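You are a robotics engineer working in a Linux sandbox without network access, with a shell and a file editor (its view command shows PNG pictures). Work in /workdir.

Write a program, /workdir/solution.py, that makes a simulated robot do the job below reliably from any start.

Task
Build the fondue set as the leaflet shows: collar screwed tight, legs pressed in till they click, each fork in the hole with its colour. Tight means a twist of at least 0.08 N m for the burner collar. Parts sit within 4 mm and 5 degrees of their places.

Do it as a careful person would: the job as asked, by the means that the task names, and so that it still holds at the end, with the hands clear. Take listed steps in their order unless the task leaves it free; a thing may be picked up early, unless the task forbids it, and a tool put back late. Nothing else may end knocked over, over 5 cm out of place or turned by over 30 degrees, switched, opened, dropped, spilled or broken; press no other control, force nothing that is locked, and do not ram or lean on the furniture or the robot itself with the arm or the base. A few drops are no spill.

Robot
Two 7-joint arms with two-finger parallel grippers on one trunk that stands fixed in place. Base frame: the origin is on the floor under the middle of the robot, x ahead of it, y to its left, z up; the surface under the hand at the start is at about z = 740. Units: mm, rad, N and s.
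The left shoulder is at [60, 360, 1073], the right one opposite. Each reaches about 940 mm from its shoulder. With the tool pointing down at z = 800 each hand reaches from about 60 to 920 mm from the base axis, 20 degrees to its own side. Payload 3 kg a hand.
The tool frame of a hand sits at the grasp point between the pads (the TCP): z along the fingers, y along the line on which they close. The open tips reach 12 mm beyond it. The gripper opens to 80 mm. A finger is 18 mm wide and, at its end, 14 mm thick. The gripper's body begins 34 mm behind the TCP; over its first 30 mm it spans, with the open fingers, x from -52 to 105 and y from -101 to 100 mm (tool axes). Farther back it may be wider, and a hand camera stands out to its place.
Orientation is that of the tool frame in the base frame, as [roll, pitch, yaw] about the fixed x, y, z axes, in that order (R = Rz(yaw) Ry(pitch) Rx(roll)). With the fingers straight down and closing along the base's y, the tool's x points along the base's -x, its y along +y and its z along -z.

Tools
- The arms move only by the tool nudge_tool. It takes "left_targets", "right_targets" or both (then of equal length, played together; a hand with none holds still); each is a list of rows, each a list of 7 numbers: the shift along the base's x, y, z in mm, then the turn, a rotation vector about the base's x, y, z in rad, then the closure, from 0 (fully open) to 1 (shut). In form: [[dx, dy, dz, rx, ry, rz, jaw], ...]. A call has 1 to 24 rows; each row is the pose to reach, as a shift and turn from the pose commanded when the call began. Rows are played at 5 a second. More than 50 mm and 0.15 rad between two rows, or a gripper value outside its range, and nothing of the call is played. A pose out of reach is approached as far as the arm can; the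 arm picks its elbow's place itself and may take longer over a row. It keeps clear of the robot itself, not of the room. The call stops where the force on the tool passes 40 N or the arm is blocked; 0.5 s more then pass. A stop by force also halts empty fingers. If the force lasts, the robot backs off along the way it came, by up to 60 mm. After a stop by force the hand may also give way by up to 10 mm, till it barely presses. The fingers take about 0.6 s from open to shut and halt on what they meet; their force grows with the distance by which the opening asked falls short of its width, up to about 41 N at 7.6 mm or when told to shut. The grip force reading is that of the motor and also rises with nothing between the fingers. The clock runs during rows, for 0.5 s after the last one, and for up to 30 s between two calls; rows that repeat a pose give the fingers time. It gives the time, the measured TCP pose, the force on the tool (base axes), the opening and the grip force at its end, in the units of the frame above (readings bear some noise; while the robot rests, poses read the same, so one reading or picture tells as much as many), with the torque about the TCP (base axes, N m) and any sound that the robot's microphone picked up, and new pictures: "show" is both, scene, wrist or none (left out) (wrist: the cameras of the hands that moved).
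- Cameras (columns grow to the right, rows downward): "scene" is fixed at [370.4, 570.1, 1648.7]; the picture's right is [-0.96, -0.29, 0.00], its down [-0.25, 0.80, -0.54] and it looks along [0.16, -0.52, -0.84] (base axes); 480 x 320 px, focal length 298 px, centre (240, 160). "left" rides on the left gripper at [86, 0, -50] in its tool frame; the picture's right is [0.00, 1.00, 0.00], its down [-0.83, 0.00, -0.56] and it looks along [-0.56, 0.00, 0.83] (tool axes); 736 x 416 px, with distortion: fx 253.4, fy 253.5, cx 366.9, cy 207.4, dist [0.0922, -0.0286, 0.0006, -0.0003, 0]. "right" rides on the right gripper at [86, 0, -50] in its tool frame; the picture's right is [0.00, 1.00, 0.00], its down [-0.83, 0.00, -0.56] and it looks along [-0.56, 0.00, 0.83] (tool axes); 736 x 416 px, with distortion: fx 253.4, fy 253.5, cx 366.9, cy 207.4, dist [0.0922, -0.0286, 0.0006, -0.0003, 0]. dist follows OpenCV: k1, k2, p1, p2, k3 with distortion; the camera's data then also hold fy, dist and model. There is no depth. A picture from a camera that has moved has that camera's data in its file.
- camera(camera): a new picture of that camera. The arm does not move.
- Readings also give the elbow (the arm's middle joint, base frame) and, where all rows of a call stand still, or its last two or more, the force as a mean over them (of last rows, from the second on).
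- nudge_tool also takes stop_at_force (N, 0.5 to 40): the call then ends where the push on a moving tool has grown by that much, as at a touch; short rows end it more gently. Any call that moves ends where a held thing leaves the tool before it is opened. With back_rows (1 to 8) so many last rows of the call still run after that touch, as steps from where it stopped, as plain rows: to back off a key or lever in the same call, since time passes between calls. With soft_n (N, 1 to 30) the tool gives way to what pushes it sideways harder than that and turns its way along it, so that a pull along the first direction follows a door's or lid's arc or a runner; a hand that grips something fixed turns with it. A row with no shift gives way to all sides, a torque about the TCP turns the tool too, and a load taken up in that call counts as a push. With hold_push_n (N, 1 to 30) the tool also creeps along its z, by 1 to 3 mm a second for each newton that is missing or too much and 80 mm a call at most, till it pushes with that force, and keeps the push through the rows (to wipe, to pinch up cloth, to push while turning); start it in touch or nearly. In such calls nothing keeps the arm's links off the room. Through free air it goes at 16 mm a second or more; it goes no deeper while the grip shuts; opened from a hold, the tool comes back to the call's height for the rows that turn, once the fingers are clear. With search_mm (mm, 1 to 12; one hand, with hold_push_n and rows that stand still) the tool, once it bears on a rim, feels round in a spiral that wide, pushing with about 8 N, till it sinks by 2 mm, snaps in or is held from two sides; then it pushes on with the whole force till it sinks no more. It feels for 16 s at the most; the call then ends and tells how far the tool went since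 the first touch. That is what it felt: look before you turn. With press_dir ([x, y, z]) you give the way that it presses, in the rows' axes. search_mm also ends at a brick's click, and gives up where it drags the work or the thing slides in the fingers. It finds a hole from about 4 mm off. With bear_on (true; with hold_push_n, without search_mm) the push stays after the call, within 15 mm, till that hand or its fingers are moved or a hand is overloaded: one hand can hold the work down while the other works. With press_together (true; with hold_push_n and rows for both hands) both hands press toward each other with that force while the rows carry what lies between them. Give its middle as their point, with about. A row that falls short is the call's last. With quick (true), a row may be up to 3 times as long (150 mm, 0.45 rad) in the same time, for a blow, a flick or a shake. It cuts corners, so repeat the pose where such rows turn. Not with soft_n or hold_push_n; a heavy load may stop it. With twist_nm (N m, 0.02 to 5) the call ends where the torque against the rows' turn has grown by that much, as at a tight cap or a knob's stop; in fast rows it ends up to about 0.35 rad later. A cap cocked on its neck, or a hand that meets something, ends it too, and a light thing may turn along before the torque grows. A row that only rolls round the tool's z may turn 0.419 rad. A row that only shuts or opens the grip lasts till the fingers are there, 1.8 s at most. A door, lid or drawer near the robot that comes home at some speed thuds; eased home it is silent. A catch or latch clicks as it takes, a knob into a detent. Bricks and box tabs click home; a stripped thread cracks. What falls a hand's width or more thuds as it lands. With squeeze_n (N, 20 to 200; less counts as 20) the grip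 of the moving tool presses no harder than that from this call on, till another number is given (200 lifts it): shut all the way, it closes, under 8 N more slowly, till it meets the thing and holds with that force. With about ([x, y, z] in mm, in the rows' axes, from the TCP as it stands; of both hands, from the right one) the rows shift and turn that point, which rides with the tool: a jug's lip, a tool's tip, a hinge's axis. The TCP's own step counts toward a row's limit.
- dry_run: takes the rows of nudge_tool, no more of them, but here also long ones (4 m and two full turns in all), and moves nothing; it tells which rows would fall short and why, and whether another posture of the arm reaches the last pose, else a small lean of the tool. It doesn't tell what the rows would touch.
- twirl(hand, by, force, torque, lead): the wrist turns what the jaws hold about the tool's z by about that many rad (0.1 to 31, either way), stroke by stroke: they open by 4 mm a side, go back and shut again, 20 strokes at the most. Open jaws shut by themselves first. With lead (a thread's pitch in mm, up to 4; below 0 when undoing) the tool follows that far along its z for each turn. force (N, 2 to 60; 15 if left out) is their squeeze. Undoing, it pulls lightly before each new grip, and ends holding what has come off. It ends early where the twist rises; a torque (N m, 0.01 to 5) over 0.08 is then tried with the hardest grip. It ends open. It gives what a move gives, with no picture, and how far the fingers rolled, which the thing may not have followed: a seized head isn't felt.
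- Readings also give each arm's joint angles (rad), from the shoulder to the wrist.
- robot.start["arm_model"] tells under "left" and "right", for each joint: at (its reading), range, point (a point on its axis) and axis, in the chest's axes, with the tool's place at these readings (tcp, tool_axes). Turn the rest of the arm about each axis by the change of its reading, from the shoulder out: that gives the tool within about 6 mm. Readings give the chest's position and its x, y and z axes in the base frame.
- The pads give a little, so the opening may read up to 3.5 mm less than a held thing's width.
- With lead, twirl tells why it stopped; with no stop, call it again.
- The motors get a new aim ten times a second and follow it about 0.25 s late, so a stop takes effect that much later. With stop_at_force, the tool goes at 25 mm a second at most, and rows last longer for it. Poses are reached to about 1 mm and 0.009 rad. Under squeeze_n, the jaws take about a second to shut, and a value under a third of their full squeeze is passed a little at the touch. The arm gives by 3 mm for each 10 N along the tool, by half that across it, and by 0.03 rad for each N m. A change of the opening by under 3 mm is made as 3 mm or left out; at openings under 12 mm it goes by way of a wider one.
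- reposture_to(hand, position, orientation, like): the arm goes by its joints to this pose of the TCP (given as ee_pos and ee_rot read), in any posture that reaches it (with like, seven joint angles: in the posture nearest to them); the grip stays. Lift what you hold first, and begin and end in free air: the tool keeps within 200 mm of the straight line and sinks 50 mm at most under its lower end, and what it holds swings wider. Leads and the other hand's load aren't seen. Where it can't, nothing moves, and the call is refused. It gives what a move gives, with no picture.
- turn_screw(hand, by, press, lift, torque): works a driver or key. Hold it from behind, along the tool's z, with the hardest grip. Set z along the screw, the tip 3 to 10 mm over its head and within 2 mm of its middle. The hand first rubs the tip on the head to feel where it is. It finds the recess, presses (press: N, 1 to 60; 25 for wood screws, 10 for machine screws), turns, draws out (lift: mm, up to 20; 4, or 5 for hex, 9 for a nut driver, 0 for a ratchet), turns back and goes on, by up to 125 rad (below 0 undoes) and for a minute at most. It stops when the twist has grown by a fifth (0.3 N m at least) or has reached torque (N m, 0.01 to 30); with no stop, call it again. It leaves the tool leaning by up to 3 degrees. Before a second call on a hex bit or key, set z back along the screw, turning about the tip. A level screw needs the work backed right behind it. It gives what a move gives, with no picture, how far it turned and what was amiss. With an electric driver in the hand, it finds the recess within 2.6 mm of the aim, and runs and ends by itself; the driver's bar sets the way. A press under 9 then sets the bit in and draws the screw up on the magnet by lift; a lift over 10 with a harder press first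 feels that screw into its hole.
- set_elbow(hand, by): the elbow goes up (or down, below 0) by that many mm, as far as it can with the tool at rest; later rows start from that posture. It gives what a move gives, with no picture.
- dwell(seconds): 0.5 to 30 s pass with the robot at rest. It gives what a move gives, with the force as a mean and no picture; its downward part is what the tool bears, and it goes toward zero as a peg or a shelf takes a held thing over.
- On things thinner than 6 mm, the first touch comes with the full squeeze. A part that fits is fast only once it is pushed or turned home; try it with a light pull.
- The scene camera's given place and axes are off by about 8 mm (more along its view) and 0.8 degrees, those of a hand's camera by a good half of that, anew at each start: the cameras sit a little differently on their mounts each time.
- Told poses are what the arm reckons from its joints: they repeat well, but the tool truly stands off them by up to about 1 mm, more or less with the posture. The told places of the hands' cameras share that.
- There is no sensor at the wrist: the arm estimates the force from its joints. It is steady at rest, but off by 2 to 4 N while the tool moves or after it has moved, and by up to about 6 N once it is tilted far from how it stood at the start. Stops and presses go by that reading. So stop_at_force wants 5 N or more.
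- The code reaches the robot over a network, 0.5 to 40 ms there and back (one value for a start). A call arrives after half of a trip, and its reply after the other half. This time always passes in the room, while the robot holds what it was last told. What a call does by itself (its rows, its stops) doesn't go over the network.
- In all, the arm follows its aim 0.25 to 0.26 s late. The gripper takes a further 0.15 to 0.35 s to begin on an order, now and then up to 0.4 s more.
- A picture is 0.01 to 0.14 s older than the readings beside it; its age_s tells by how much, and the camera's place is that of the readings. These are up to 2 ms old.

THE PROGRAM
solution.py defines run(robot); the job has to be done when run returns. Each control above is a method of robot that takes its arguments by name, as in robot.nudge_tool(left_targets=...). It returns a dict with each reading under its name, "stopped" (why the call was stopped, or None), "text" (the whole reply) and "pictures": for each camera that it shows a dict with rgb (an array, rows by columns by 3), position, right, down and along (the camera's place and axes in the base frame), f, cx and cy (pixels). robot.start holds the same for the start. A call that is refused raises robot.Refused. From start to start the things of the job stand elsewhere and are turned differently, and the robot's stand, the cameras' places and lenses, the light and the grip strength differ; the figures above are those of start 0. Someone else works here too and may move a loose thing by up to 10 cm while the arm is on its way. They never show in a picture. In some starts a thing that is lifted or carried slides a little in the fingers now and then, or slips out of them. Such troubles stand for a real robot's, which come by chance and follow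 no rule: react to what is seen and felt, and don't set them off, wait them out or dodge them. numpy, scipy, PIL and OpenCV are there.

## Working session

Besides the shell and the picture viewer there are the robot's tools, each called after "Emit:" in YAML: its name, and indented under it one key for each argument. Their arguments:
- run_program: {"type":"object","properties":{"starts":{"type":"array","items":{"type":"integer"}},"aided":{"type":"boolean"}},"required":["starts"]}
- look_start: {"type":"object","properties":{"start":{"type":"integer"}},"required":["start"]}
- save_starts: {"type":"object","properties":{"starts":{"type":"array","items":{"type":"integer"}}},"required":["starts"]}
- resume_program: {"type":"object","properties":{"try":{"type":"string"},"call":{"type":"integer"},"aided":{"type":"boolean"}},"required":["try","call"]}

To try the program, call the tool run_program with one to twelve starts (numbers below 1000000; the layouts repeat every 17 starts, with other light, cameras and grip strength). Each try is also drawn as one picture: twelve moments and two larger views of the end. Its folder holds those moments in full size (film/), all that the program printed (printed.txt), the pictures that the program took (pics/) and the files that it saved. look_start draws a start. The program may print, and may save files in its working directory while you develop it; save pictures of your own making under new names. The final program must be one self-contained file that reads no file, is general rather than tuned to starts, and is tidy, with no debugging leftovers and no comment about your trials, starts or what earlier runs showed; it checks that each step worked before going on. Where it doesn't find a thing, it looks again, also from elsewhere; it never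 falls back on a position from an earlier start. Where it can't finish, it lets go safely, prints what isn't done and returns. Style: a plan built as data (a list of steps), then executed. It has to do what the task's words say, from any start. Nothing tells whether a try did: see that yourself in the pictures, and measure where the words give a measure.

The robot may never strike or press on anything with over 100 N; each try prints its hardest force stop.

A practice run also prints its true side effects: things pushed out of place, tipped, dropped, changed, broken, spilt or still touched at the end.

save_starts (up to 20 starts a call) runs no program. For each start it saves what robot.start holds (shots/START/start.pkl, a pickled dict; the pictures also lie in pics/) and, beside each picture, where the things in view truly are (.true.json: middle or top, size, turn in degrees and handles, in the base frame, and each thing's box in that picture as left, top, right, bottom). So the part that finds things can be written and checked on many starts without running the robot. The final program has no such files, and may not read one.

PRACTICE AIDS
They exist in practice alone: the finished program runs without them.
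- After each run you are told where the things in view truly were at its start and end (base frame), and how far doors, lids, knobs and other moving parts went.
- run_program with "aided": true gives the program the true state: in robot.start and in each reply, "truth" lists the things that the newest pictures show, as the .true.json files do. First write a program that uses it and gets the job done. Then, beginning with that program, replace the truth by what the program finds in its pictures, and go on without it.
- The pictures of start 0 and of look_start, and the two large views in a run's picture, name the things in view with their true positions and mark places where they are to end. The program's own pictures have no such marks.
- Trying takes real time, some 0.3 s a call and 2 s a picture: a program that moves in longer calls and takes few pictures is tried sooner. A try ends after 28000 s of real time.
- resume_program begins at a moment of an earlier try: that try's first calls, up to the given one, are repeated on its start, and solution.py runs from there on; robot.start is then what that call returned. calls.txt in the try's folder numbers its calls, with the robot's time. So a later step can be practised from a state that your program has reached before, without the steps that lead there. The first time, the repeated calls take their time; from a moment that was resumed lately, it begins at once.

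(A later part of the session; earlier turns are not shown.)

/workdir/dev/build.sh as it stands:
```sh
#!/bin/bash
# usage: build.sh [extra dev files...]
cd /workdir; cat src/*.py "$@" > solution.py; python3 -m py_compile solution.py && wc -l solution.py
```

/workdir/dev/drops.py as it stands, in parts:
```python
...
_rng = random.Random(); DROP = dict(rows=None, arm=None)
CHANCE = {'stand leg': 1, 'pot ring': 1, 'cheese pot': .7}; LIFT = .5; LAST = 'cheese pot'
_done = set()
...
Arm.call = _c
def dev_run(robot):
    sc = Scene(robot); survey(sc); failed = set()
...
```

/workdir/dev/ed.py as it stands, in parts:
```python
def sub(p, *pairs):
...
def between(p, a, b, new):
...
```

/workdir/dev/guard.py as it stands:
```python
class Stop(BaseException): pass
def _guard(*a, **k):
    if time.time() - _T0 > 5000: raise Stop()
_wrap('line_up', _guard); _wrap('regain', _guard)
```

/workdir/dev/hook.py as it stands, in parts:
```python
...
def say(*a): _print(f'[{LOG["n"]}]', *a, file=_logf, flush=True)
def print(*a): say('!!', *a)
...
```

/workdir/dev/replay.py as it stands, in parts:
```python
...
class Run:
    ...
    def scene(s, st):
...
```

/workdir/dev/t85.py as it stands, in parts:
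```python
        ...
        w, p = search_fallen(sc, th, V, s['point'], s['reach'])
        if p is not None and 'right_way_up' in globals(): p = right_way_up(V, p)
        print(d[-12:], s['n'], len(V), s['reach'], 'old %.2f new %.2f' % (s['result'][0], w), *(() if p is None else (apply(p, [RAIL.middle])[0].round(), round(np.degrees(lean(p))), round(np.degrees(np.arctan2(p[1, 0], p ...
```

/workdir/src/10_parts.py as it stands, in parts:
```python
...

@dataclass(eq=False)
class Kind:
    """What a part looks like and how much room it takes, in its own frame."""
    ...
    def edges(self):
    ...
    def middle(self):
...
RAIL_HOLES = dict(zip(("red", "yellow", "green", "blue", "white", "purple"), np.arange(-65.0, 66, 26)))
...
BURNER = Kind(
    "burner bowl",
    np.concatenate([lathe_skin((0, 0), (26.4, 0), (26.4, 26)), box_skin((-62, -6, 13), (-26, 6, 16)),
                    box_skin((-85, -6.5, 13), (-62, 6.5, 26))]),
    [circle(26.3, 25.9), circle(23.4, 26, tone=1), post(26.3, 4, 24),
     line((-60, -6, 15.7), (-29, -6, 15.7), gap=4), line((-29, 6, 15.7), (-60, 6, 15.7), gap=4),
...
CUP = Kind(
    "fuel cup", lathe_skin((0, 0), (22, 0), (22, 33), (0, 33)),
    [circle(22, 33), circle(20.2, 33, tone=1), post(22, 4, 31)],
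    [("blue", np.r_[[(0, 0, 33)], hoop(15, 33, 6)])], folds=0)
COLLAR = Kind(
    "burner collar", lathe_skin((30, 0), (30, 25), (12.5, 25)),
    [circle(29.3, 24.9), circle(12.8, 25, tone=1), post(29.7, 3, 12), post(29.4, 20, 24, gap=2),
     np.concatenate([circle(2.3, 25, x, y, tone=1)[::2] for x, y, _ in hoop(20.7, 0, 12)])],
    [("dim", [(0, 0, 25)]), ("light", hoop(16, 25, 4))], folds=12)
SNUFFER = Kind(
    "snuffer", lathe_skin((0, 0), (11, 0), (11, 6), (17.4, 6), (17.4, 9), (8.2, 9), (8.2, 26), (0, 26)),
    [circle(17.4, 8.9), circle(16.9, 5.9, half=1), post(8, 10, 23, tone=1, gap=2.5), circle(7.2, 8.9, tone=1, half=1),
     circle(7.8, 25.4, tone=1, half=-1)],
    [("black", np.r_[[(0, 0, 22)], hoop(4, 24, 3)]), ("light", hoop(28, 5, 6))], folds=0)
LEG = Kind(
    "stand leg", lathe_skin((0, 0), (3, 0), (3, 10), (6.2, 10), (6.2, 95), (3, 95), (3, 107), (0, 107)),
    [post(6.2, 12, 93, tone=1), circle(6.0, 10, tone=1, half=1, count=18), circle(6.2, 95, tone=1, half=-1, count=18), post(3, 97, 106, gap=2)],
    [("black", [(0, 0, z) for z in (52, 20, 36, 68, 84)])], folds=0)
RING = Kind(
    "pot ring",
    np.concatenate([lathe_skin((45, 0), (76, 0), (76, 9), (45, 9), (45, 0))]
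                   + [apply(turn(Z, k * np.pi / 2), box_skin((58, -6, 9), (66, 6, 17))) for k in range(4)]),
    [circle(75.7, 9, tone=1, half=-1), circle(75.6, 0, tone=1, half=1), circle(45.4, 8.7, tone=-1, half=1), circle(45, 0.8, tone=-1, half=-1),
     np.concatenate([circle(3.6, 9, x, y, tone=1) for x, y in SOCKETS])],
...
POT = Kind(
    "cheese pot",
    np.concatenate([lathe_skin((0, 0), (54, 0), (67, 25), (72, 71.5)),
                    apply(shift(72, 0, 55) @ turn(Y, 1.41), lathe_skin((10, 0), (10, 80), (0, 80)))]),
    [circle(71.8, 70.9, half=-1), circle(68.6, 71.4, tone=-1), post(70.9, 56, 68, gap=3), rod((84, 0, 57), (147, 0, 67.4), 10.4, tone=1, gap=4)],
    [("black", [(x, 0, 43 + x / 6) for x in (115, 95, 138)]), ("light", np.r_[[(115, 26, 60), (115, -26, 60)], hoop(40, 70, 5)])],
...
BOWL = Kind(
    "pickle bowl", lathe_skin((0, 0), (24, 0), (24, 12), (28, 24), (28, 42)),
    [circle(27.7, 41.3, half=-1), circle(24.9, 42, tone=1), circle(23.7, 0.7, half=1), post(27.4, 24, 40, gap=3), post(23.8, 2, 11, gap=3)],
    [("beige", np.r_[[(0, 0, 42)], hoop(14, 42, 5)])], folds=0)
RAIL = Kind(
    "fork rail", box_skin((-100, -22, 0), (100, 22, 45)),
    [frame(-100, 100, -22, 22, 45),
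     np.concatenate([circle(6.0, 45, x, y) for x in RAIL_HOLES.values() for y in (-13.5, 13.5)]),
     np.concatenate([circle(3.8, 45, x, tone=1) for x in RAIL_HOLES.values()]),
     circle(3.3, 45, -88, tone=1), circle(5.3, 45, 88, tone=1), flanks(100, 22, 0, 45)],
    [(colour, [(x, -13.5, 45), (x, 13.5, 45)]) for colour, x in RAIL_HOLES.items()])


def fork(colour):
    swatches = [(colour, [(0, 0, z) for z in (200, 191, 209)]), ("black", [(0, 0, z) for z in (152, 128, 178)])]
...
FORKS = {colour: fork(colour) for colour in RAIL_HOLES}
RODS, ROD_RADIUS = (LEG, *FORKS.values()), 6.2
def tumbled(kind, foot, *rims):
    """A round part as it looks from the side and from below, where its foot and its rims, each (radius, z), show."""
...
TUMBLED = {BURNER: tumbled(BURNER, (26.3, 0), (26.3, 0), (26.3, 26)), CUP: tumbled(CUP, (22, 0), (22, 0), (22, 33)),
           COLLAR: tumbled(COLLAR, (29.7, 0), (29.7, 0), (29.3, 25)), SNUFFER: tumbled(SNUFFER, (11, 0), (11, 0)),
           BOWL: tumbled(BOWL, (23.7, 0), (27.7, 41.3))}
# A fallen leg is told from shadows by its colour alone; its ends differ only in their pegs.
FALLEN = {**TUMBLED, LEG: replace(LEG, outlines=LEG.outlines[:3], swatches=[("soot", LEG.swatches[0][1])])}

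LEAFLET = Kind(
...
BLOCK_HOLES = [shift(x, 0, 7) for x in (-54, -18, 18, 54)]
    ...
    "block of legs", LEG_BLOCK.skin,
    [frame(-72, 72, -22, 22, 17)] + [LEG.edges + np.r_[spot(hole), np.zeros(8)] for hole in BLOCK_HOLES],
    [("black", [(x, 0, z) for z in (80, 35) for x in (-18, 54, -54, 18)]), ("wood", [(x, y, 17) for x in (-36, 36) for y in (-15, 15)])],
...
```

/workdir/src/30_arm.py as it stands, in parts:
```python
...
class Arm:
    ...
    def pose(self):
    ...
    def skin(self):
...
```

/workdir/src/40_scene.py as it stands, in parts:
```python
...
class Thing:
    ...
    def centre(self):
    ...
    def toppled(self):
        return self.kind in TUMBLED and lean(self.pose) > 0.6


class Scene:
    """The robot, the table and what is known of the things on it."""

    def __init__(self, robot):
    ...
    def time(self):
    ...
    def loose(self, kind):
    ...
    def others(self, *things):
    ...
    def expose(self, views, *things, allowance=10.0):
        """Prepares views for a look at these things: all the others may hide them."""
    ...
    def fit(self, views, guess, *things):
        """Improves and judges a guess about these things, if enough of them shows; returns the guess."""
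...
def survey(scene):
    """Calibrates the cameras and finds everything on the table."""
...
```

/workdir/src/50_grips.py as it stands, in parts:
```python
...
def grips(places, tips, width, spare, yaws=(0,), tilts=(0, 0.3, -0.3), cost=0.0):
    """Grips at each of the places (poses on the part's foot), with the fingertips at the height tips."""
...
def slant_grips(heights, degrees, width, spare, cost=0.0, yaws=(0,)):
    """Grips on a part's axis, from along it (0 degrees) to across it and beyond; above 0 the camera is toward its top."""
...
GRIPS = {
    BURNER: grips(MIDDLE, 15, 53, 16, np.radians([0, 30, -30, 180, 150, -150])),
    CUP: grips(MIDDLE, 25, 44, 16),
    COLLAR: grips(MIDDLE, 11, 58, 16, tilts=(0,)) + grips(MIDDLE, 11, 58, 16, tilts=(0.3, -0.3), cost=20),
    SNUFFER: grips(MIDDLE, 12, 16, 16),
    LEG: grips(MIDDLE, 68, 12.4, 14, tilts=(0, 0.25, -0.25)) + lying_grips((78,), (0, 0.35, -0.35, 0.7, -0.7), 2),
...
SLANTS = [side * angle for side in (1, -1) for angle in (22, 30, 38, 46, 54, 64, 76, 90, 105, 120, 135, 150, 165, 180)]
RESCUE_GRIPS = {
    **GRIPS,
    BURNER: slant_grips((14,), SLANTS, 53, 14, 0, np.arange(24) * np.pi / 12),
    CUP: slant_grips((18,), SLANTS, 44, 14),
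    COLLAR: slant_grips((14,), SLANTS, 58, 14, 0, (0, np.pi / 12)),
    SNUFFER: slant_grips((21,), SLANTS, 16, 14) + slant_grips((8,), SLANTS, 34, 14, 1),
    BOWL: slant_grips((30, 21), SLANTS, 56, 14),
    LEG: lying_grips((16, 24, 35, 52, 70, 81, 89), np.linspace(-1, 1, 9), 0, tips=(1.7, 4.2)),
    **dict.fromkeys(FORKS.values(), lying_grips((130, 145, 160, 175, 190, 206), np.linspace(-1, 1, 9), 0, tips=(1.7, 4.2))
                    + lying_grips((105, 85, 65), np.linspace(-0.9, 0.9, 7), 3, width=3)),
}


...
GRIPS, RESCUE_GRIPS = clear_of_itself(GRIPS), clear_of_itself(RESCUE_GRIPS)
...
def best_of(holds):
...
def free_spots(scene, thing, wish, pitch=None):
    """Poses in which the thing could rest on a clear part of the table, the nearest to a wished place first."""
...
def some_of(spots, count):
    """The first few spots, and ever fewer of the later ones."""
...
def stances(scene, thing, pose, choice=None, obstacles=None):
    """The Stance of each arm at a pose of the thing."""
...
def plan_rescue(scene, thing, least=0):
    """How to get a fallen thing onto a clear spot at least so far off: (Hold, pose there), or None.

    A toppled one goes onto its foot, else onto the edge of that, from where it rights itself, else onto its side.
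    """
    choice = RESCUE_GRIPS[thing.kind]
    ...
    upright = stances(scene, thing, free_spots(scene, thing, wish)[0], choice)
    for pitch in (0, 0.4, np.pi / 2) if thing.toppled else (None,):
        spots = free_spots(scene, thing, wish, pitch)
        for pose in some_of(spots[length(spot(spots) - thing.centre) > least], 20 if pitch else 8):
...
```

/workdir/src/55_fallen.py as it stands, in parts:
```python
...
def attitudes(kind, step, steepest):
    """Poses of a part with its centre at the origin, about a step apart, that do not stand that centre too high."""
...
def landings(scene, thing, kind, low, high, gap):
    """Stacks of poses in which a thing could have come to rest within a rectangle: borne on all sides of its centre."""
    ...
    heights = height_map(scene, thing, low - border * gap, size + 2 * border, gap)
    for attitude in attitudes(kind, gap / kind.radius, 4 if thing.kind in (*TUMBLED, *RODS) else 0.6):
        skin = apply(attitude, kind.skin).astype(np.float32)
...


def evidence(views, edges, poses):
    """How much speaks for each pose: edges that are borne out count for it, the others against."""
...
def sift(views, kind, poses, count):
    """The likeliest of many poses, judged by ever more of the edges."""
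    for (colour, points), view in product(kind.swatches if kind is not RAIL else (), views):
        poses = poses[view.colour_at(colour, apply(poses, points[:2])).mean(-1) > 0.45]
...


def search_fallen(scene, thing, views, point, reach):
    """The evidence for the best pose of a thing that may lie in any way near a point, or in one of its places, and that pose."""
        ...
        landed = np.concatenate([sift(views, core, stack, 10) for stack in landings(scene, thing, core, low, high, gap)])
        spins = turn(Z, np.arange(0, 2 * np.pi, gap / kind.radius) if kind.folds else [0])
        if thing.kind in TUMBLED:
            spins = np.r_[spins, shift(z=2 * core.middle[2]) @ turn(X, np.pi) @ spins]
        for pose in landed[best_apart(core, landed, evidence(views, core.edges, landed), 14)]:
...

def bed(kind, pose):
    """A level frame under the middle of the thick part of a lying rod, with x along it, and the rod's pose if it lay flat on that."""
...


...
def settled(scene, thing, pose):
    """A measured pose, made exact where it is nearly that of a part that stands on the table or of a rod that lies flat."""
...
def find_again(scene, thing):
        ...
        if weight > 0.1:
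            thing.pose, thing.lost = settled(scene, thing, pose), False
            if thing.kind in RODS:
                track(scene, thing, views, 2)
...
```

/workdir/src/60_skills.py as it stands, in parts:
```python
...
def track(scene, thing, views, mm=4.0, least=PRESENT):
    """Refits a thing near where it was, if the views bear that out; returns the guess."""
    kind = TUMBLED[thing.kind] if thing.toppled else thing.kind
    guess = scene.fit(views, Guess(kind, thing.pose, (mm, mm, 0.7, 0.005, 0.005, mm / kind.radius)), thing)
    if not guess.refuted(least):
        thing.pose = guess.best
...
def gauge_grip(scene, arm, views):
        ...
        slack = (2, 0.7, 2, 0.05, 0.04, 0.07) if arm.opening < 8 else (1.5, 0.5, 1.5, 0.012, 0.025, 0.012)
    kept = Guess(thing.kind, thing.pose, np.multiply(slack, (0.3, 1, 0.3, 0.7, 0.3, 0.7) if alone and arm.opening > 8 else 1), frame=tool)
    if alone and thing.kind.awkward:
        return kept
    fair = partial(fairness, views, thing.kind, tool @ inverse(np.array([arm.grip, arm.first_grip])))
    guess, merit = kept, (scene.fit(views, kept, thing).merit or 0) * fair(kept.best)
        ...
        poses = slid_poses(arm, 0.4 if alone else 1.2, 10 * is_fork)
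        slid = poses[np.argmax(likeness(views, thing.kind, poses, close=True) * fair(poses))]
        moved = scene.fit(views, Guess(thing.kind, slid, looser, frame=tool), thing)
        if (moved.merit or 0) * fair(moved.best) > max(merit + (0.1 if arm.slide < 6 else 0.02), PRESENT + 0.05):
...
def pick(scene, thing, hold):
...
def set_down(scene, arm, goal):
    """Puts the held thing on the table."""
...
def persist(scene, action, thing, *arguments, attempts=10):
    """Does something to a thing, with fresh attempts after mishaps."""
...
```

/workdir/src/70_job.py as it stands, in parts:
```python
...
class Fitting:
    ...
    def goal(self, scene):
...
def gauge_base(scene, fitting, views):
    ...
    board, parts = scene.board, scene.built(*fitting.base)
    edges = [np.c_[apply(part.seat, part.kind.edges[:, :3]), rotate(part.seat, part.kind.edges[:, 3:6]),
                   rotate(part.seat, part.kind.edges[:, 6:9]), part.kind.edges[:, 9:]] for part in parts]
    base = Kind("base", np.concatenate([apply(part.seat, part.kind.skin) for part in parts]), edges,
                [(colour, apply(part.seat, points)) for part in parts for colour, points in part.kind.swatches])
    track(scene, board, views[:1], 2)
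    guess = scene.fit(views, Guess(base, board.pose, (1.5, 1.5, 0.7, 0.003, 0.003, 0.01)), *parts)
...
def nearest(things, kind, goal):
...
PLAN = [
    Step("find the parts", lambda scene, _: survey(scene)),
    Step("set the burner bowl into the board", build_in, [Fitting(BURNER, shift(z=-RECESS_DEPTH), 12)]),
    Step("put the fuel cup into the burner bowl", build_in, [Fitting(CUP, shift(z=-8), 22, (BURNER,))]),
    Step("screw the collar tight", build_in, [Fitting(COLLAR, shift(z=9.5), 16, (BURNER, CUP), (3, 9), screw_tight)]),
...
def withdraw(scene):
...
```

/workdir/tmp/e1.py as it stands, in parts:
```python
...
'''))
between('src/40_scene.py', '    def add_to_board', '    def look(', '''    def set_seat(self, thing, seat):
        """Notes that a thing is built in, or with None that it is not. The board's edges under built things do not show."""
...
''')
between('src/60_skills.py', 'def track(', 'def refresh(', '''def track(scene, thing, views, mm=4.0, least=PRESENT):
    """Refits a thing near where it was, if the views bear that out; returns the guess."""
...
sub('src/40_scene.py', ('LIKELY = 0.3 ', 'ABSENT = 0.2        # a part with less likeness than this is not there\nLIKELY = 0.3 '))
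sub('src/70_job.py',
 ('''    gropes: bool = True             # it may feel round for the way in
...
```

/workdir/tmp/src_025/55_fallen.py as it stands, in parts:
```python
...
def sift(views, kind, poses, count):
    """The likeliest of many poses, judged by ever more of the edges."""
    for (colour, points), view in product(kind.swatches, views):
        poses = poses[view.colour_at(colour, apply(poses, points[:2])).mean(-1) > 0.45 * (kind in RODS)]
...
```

```bash
cd /workdir/dev; python3 - <<'E'
from ed import *
sub('src/10_parts.py',
('''@dataclass(eq=False)
class Kind:''', '''def placed(pose, edges):
    return np.c_[apply(pose, edges[:, :3]), rotate(pose, edges[:, 3:6]), rotate(pose, edges[:, 6:9]), edges[:, 9:]]


@dataclass(eq=False)
class Kind:'''),
('''    [(colour, [(x, -13.5, 45), (x, 13.5, 45)]) for colour, x in RAIL_HOLES.items()])
''', '''    [(colour, [(x, -13.5, 45), (x, 13.5, 45)]) for colour, x in RAIL_HOLES.items()])
# The ways in which the rail can be turned and still fill the same room; the first four roll it over.
RAIL_TURNS = shift(*RAIL.middle) @ turn(Z, np.repeat((0, np.pi), 4)) @ turn(X, np.arange(8) * np.pi / 2) @ shift(*-RAIL.middle)
'''),
('''           BOWL: tumbled(BOWL, (23.7, 0), (27.7, 41.3))}
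''', '''           BOWL: tumbled(BOWL, (23.7, 0), (27.7, 41.3)),
           RAIL: replace(RAIL, outlines=[placed(roll, RAIL.outlines[0]) for roll in RAIL_TURNS[:4]], swatches=[("any", [RAIL.middle])])}
'''),
('''[LEG.edges + np.r_[spot(hole), np.zeros(8)] for hole in BLOCK_HOLES]''', '''[placed(hole, LEG.edges) for hole in BLOCK_HOLES]'''))
sub('src/70_job.py',
('''    edges = [np.c_[apply(part.seat, part.kind.edges[:, :3]), rotate(part.seat, part.kind.edges[:, 3:6]),
                   rotate(part.seat, part.kind.edges[:, 6:9]), part.kind.edges[:, 9:]] for part in parts]
    base = Kind("base", np.concatenate([apply(part.seat, part.kind.skin) for part in parts]), edges,
''', '''    base = Kind("base", np.concatenate([apply(part.seat, part.kind.skin) for part in parts]),
                [placed(part.seat, part.kind.edges) for part in parts],
'''))
sub('src/40_scene.py',
('''        return self.kind in TUMBLED and lean(self.pose) > 0.6
''', '''        return self.kind in TUMBLED and lean(self.pose) > 0.6

    @property
    def looks(self):
        return TUMBLED[self.kind] if self.toppled else self.kind
'''))
sub('src/60_skills.py',
('''    kind = TUMBLED[thing.kind] if thing.toppled else thing.kind
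    guess = scene.fit(views, Guess(kind, thing.pose, (mm, mm, 0.7, 0.005, 0.005, mm / kind.radius)), thing)
''', '''    guess = scene.fit(views, Guess(thing.looks, thing.pose, (mm, mm, 0.7, 0.005, 0.005, mm / thing.kind.radius)), thing)
'''),
('kept = Guess(thing.kind, thing.pose,', 'kept = Guess(thing.looks, thing.pose,'),
('fair = partial(fairness, views, thing.kind,', 'fair = partial(fairness, views, kept.kind,'),
('likeness(views, thing.kind, poses, close=True) * fair(poses)', 'likeness(views, kept.kind, poses, close=True) * fair(poses)'),
('Guess(thing.kind, slid, looser', 'Guess(kept.kind, slid, looser'))
sub('src/50_grips.py',
('''    BOWL: slant_grips((30, 21), SLANTS, 56, 14),
''', '''    BOWL: slant_grips((30, 21), SLANTS, 56, 14),
    # To turn the rail over, it is stood on end and gripped anew across its other faces.
    RAIL: GRIPS[RAIL] + [replace(grip, pose=roll @ grip.pose) for roll in RAIL_TURNS[:4] for x, tilt in product((-85, -65, 65, 85), (0.5, 0.8, 1.05))
                         for grip in grips([shift(x)], 18, 44, 14, (0,), (tilt * np.sign(x),), 2)
                         + grips([shift(x)], 18, 44, 14, (np.pi,), (-tilt * np.sign(x),), 2)],
'''),
('''    A toppled one goes onto its foot, else onto the edge of that, from where it rights itself, else onto its side.
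''', '''    A toppled one goes onto its foot, else onto the edge of that, from where it rights itself, else onto its side or end.
'''),
('''    for pitch in (0, 0.4, np.pi / 2) if thing.toppled else (None,):
''', '''    for pitch in (None,) if not thing.toppled else (0, np.pi / 2, -np.pi / 2) if thing.kind is RAIL else (0, 0.4, np.pi / 2):
'''))
sub('src/55_fallen.py',
('''    for attitude in attitudes(kind, gap / kind.radius, 4 if thing.kind in (*TUMBLED, *RODS) else 0.6):''',
 '''    for attitude in attitudes(kind, gap / kind.radius, 0.6 if thing.kind in (RING, POT, RAIL) else 4):'''),
('''product(kind.swatches if kind is not RAIL else (), views)''', '''product(kind.swatches, views)'''),
('''        spins = turn(Z, np.arange(0, 2 * np.pi, gap / kind.radius) if kind.folds else [0])
        if thing.kind in TUMBLED:
''', '''        spins = turn(Z, np.arange(0, 2 * np.pi, gap / kind.radius) if kind.folds and thing.kind is not RAIL else [0])
        if thing.kind in TUMBLED:
'''),
('''def bed(kind, pose):''', '''def read_dots(views, pose):
    """The rail's pose, turned so that its coloured dots and its holes are where the views show them, or else out of sight."""
    poses, dots, holes = pose @ RAIL_TURNS, RAIL.outlines[1], np.concatenate(RAIL.outlines[2:5])
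    merits = 2 * evidence(views, dots, poses) + evidence(views, holes, poses) + evidence(views, holes, poses @ RAIL_TURNS[2])
    for view in views:
        faces = (poses[:, :3, 2] * unit(spot(view.camera) - apply(pose, [RAIL.middle]))).sum(1) > 0.2
        merits += faces * np.mean([view.colour_at(colour, apply(poses, points)).mean(1) - 0.6 for colour, points in RAIL.swatches], 0)
    return poses[np.argmax(merits)]


def bed(kind, pose):'''),
('''            thing.pose, thing.lost = settled(scene, thing, pose), False
''', '''            thing.pose, thing.lost = settled(scene, thing, read_dots(views, pose) if thing.kind is RAIL else pose), False
'''))
E
sed -i "s/'right_way_up' in globals(): p = right_way_up/'read_dots' in globals(): p = read_dots/" t85.py; timeout 570 python3 t85.py
cat > t86.py <<'E'
from replay import *
print(len(RESCUE_GRIPS[RAIL]), len(GRIPS[RAIL]))
for name in ('044_start124', '044_start126', '044_start127', '044_start128', '044_start129'):
  for k in (1, 2):
    R = Run(name); sc = R.scene(R.log['states'][13][1]); th = sc.loose(RAIL)[0]
    th.pose = th.pose @ RAIL_TURNS[k]
    for step in range(3):
        if not th.toppled: break
        t0 = time.time(); p = plan_rescue(sc, th)
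        print(name, k, th.centre.round(), p and (p[0].arm.name, spot(p[0].grip.pose).round(), p[0].grip.pose[:3, 2], round(p[0].cost, 1), spot(p[1]).round(), p[1][2, :3]), round(time.time() - t0), flush=True)
        if not p: break
        th.pose = p[1]
E
timeout 500 python3 t86.py
```

```text
043_start119 78 2 160 old 0.53 new 0.24 [819. 358. 763.] 1 -177 ([819.0, 358.0, 762.0], 0, -177.0) 13
043_start119 82 3 30 old 0.53 new 0.22 [819. 358. 763.] 0 -177 ([819.0, 358.0, 762.0], 0, -177.0) 4
043_start123 82 2 160 old 0.49 new 0.23 [828.  24. 763.] 0 -183 ([829.0, 25.0, 762.0], 0, 177.0) 12
043_start123 88 3 30 old 0.49 new 0.19 [827.  12. 763.] 180 -3 ([829.0, 25.0, 762.0], 0, 177.0) 5
240 176
044_start124 1 [834. 236. 763.] ('left', array([85.,  9., 22.]), array([-0.87, -0.5 ,  0.  ]), np.float64(6.1), array([804., 234., 840.]), array([1., 0., 0.])) 3
044_start124 1 [785. 245. 840.] ('left', array([ 0.,  0., 36.]), array([-0.,  0., -1.]), np.float64(0.8), array([785., 245., 740.]), array([0., 0., 1.])) 0
044_start124 2 [834. 236. 763.] ('left', array([85., -0., 13.]), array([-0.87,  0.  ,  0.5 ]), np.float64(6.1), array([796., 264., 840.]), array([1., 0., 0.])) 3
044_start124 2 [785. 245. 840.] ('left', array([40.,  0., 39.]), array([-0.56,  0.  , -0.83]), np.float64(2.9), array([785., 245., 740.]), array([0., 0., 1.])) 0
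044_start126 1 [818. 351. 762.] ('left', array([-65.,  10.,  22.]), array([ 0.48, -0.88,  0.  ]), np.float64(3.6), array([772., 245., 840.]), array([-1.,  0.,  0.])) 1
044_start126 1 [750. 245. 840.] ('left', array([-20.,   0.,  39.]), array([ 0.56,  0.  , -0.83]), np.float64(2.8), array([680., 245., 740.]), array([0., 0., 1.])) 0
044_start126 2 [818. 351. 762.] ('left', array([-65.,  -0.,  12.]), array([0.48, 0.  , 0.88]), np.float64(3.6), array([750., 222., 840.]), array([-1.,  0.,  0.])) 1
044_start126 2 [750. 245. 840.] ('left', array([ 0.,  0., 36.]), array([ 0.,  0., -1.]), np.float64(0.8), array([680., 245., 740.]), array([0., 0., 1.])) 0
044_start127 1 [852. 158. 763.] ('left', array([-85.,  10.,  22.]), array([ 0.48, -0.88,  0.  ]), np.float64(4.3), array([704.,  86., 840.]), array([-1.,  0.,  0.])) 1
044_start127 1 [715. 105. 840.] ('left', array([ 0.,  0., 38.]), array([ 0.34, -0.  , -0.94]), np.float64(1.5), array([645.,  70., 740.]), array([0., 0., 1.])) 0
044_start127 2 [852. 158. 763.] ('left', array([-65.,  -0.,  12.]), array([0.48, 0.  , 0.88]), np.float64(5.0), array([704.,  86., 840.]), array([-1.,  0.,  0.])) 1
044_start127 2 [715. 105. 840.] ('left', array([ 0.,  0., 38.]), array([ 0.34, -0.  , -0.94]), np.float64(1.5), array([645.,  70., 740.]), array([0., 0., 1.])) 0
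044_start128 1 [665. 363. 763.] ('left', array([-65.,  10.,  22.]), array([ 0.48, -0.88,  0.  ]), np.float64(3.5), array([666., 256., 841.]), array([-1.,  0.,  0.])) 1
044_start128 1 [685. 245. 841.] ('left', array([-85.,   0.,  32.]), array([ 0.87, -0.  , -0.5 ]), np.float64(4.9), array([720., 140., 741.]), array([0., 0., 1.])) 0
044_start128 2 [665. 363. 763.] ('left', array([-65.,  -0.,  12.]), array([0.48, 0.  , 0.88]), np.float64(3.4), array([666., 256., 841.]), array([-1.,  0.,  0.])) 1
044_start128 2 [685. 245. 841.] ('left', array([-85.,   0.,  32.]), array([ 0.87, -0.  , -0.5 ]), np.float64(4.9), array([720., 140., 741.]), array([0., 0., 1.])) 0
044_start129 1 [776. 392. 763.] ('left', array([-85.,  10.,  22.]), array([ 0.48, -0.88,  0.  ]), np.float64(3.7), array([730., 188., 840.]), array([-1.,  0.,  0.])) 1
044_start129 1 [730. 210. 840.] ('left', array([ 0.,  0., 38.]), array([ 0.34,  0.  , -0.94]), np.float64(1.3), array([730., 175., 740.]), array([0., 0., 1.])) 0
044_start129 2 [776. 392. 763.] ('left', array([-65.,  -0.,  12.]), array([0.48, 0.  , 0.88]), np.float64(3.6), array([730., 188., 840.]), array([-1.,  0.,  0.])) 1
044_start129 2 [730. 210. 840.] ('left', array([ 0.,  0., 38.]), array([ 0.34,  0.  , -0.94]), np.float64(1.3), array([730., 175., 740.]), array([0., 0., 1.])) 0
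```

```bash
cd /workdir/dev; python3 - <<'E'
from ed import *
sub('src/55_fallen.py', ('''product(kind.swatches, views)''', '''product(kind.swatches if kind is not RAIL else (), views)'''))
between('src/55_fallen.py', 'def search_fallen', 'def read_dots', '''def likely_landings(scene, thing, kind, views, low, high):
    """The likeliest poses of a fallen thing that looks like this kind. Of a round part, the core is searched for first."""
    core, spins = kind, turn(Z, [0])
    if thing.kind not in (RAIL, *RODS):
        width = kind.skin[:, 1].max() + 1
        core = Kind(kind.name, kind.skin[length(kind.skin[:, :2]) < width], [kind.edges[length(kind.edges[:, :2]) < width]], folds=0)
        spins = turn(Z, np.arange(0, 2 * np.pi, 3.5 / kind.radius) if kind.folds else [0])
        if thing.kind in TUMBLED:
            spins = np.r_[spins, shift(z=2 * core.middle[2]) @ turn(X, np.pi) @ spins]
    landed = np.concatenate([sift(views, core, stack, 10) for stack in landings(scene, thing, core, low, high, 3 + core.radius / 100)])
    landed = landed[best_apart(core, landed, evidence(views, core.edges, landed), 14)]
    return [pose @ spins[np.argmax(evidence(views, kind.edges, pose @ spins))] for pose in landed]


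def search_fallen(scene, thing, views, point, reach):
    """The evidence for the best pose of a thing that may lie in any way near a point, or in one of its places, and that pose."""
    low, high = np.maximum(point[:2] - reach, scene.low), np.minimum(point[:2] + reach, scene.high)
    scene.expose(views, thing)
    for view in views:
        if thing.kind is LEG:
            view.silhouette("soot")
        for other in scene.others(thing):
            if other.kind.outlines and (thing.kind is not LEG or "black" in dict(other.kind.swatches)):
                view.blank_out(other.kind.edges, other.pose)
    places = list(thing.places)
    if thing.kind not in RODS:
        places += [pose for _, pose in search(views, thing.kind, raised(thing.kind.rest, scene.level), low, high, 2)]
    known, found = cKDTree(np.concatenate([other.cloud for other in scene.others(thing, scene.board)])), [(0, None)]
    for kind in FALLEN.get(thing.kind, [thing.kind]):
        for pose in places + (likely_landings(scene, thing, kind, views, low, high) if thing is not scene.board else []):
            guess = Guess(kind, pose, np.repeat((2.5, 2.5 / kind.radius), 3))
            home_in(views, guess, 3, 250)
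            adjust(views, [guess], (2, 1.2))
            if np.mean(known.query(apply(guess.best, kind.skin))[0] < 3) < 0.3:
                tint = np.mean([[view.colour_at(colour, apply(guess.best, points)).mean() for colour, points in kind.swatches] for view in views])
                found.append((evidence(views, kind.edges, guess.best) * tint * (1.3 if lean(guess.best) < 0.1 else 1), guess.best))
    return max(found, key=lambda each: each[0])


''')
sub('src/10_parts.py',
('''# A fallen leg is told from shadows by its colour alone; its ends differ only in their pegs.
FALLEN = {**TUMBLED, LEG: replace(LEG, outlines=LEG.outlines[:3], swatches=[("soot", LEG.swatches[0][1])])}
''', '''# The looks by which a fallen part is searched for. A leg is told from shadows by its colour alone; its ends differ only in their pegs.
FALLEN = {**{kind: [looks] for kind, looks in TUMBLED.items()}, RAIL: [RAIL, TUMBLED[RAIL]],
          LEG: [replace(LEG, outlines=LEG.outlines[:3], swatches=[("soot", LEG.swatches[0][1])])]}
'''))
E
timeout 570 python3 t85.py
cat > t87.py <<'E'
from replay import *
for name in sys.argv[1:]:
    R = Run(name)
    for s in R.log.get('searches', []):
        sc = R.scene(s['state']); th = sc.things[s['thing']]; th.places = s['places']
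        if any(i['n'] not in R.pics for i in s['views']): continue
        V = [R.view(sc, i) for i in s['views']]; t0 = time.time()
        w, p = search_fallen(sc, th, V, s['point'], s['reach']); q = s['result'][1]
        print(name, s['n'], th.kind.name, len(V), s['reach'], 'old %.2f new %.2f' % (s['result'][0], w), p is not None and q is not None and (apply(p, [th.kind.middle])[0] - apply(q, [th.kind.middle])[0]).round(1), round(time.time() - t0), flush=True)
E
timeout 300 python3 t87.py 044_start124 044_start130 044_start132 044_start134
```

```text
043_start119 78 2 160 old 0.53 new 0.53 [818. 358. 763.] 0 -177 ([819.0, 358.0, 762.0], 0, -177.0) 26
043_start119 82 3 30 old 0.53 new 0.53 [818. 358. 763.] 0 -177 ([819.0, 358.0, 762.0], 0, -177.0) 7
043_start123 82 2 160 old 0.49 new 0.49 [828.  23. 763.] 0 -183 ([829.0, 25.0, 762.0], 0, 177.0) 24
043_start123 88 3 30 old 0.49 new 0.49 [828.  24. 763.] 0 -183 ([829.0, 25.0, 762.0], 0, 177.0) 9
044_start124 174 snuffer 2 160 old 0.30 new 0.30 [ 0. -0. -0.] 5
044_start124 178 snuffer 3 30 old 0.28 new 0.28 [ 0. -0. -0.] 2
044_start124 844 red fork 2 160 old 0.38 new 0.38 [-0.   0.2 -0.3] 4
044_start124 848 red fork 3 30 old 0.33 new 0.33 [-0.   0.1 -0.2] 3
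044_start130 129 fuel cup 2 160 old 0.30 new 0.30 [-0.4 -1.1 -0.4] 11
044_start130 133 fuel cup 3 30 old 0.24 new 0.25 [0.1 0.1 0.9] 3
044_start130 661 pickle bowl 2 160 old 0.39 new 0.39 [-0.2  0.3  0.4] 15
044_start130 665 pickle bowl 3 30 old 0.37 new 0.37 [ 0.  0. -0.] 4
044_start132 589 purple fork 2 160 old 0.39 new 0.39 [-0.5  2.8  6.1] 5
044_start132 594 purple fork 3 30 old 0.38 new 0.38 [ 0.  -0.   0.1] 3
044_start132 881 red fork 2 160 old 0.31 new 0.31 [-0.  0.  0.] 8
044_start132 884 red fork 3 30 old 0.30 new 0.30 [-0. -0.  0.] 3
044_start134 332 stand leg 2 160 old 0.31 new 0.31 [-0. -0.  0.] 4
044_start134 336 stand leg 3 30 old 0.29 new 0.29 [-0. -0.  0.] 2
```

```bash
cd /workdir/dev; python3 - <<'E'
s = open('drops.py').read()
i = s.index('def dev_run')
s = s[:i].replace("CHANCE = {'stand leg': 1, 'pot ring': 1, 'cheese pot': .7}; LIFT = .5; LAST = 'cheese pot'", "CHANCE = {'stand leg': .8, 'pot ring': 1, 'cheese pot': .7, **{c + ' fork': .7 for c in FORKS}}; LIFT = .5") + '''
def topple_rail(sc):
    th = sc.loose(RAIL)[0]; choice = RESCUE_GRIPS[RAIL]; k = _rng.choice((1, 2, 3)); wish = (th.centre + (sc.low[0] + 180, 0, 0)) / 2
    for goals in (free_spots(sc, th, wish, np.pi / 2), free_spots(sc, th, wish, 0) @ RAIL_TURNS[k]):
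        picks = stances(sc, th, th.pose, choice)
        for pose in some_of(goals, 30):
            hold = best_of(map(cheapest, picks, stances(sc, th, pose, choice)))
            if hold: pick(sc, th, hold); set_down(sc, hold.arm, pose); break
    say('!! TOPPLED rail', k, th.centre.round(), th.pose[:3, 2]); th.pose = th.pose @ inverse(RAIL_TURNS[k]); th.lost = True; th.places = []
def dev_run(robot):
    sc = Scene(robot); survey(sc); failed = set(); mode = MODE(robot); say('!! MODE', mode)
    NEED = {CUP: BURNER, COLLAR: CUP, SNUFFER: COLLAR, RING: LEG, POT: RING, **dict.fromkeys(FORKS.values(), RAIL)}
    if mode == 'B':
        try: topple_rail(sc)
        except Trouble as e: say('!! toppling failed', e)
    for step in PLAN[1:10] if mode == 'A' else PLAN[11:13]:
        DROP['on'] = step.action is build_in
        if step.action is bring_near: continue
        if step.action is not build_in: step.action(sc, step.fittings); continue
        for f in step.fittings:
            if NEED.get(f.kind) in failed or time.time() - _T0 > 2100: failed.add(f.kind); continue
            th = nearest([t for t in sc.things if not getattr(t, 'dead', 0)], f.kind, f.goal(sc))
            try: persist(sc, put_in, th, f, attempts=8); say('RESULT ok', f.kind.name)
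            except Trouble as e:
                say('RESULT FAILED', f.kind.name, e); failed.add(f.kind); th.dead = True
                for t in sc.things: t.lost = False
                withdraw(sc)
    withdraw(sc)
def MODE(robot): return 'AB'[_rng.random() < 0.45]
'''
open('drops.py', 'w').write(s)
E
sed -i 's/> 5000/> GUARD/; 1i GUARD = 5000' guard.py; echo 'GUARD = 2700' > g27.py; cp -r ../src ../tmp/src_046; ./build.sh dev/hook.py dev/guard.py dev/g27.py dev/drops.py
```

```text
2455 solution.py
```

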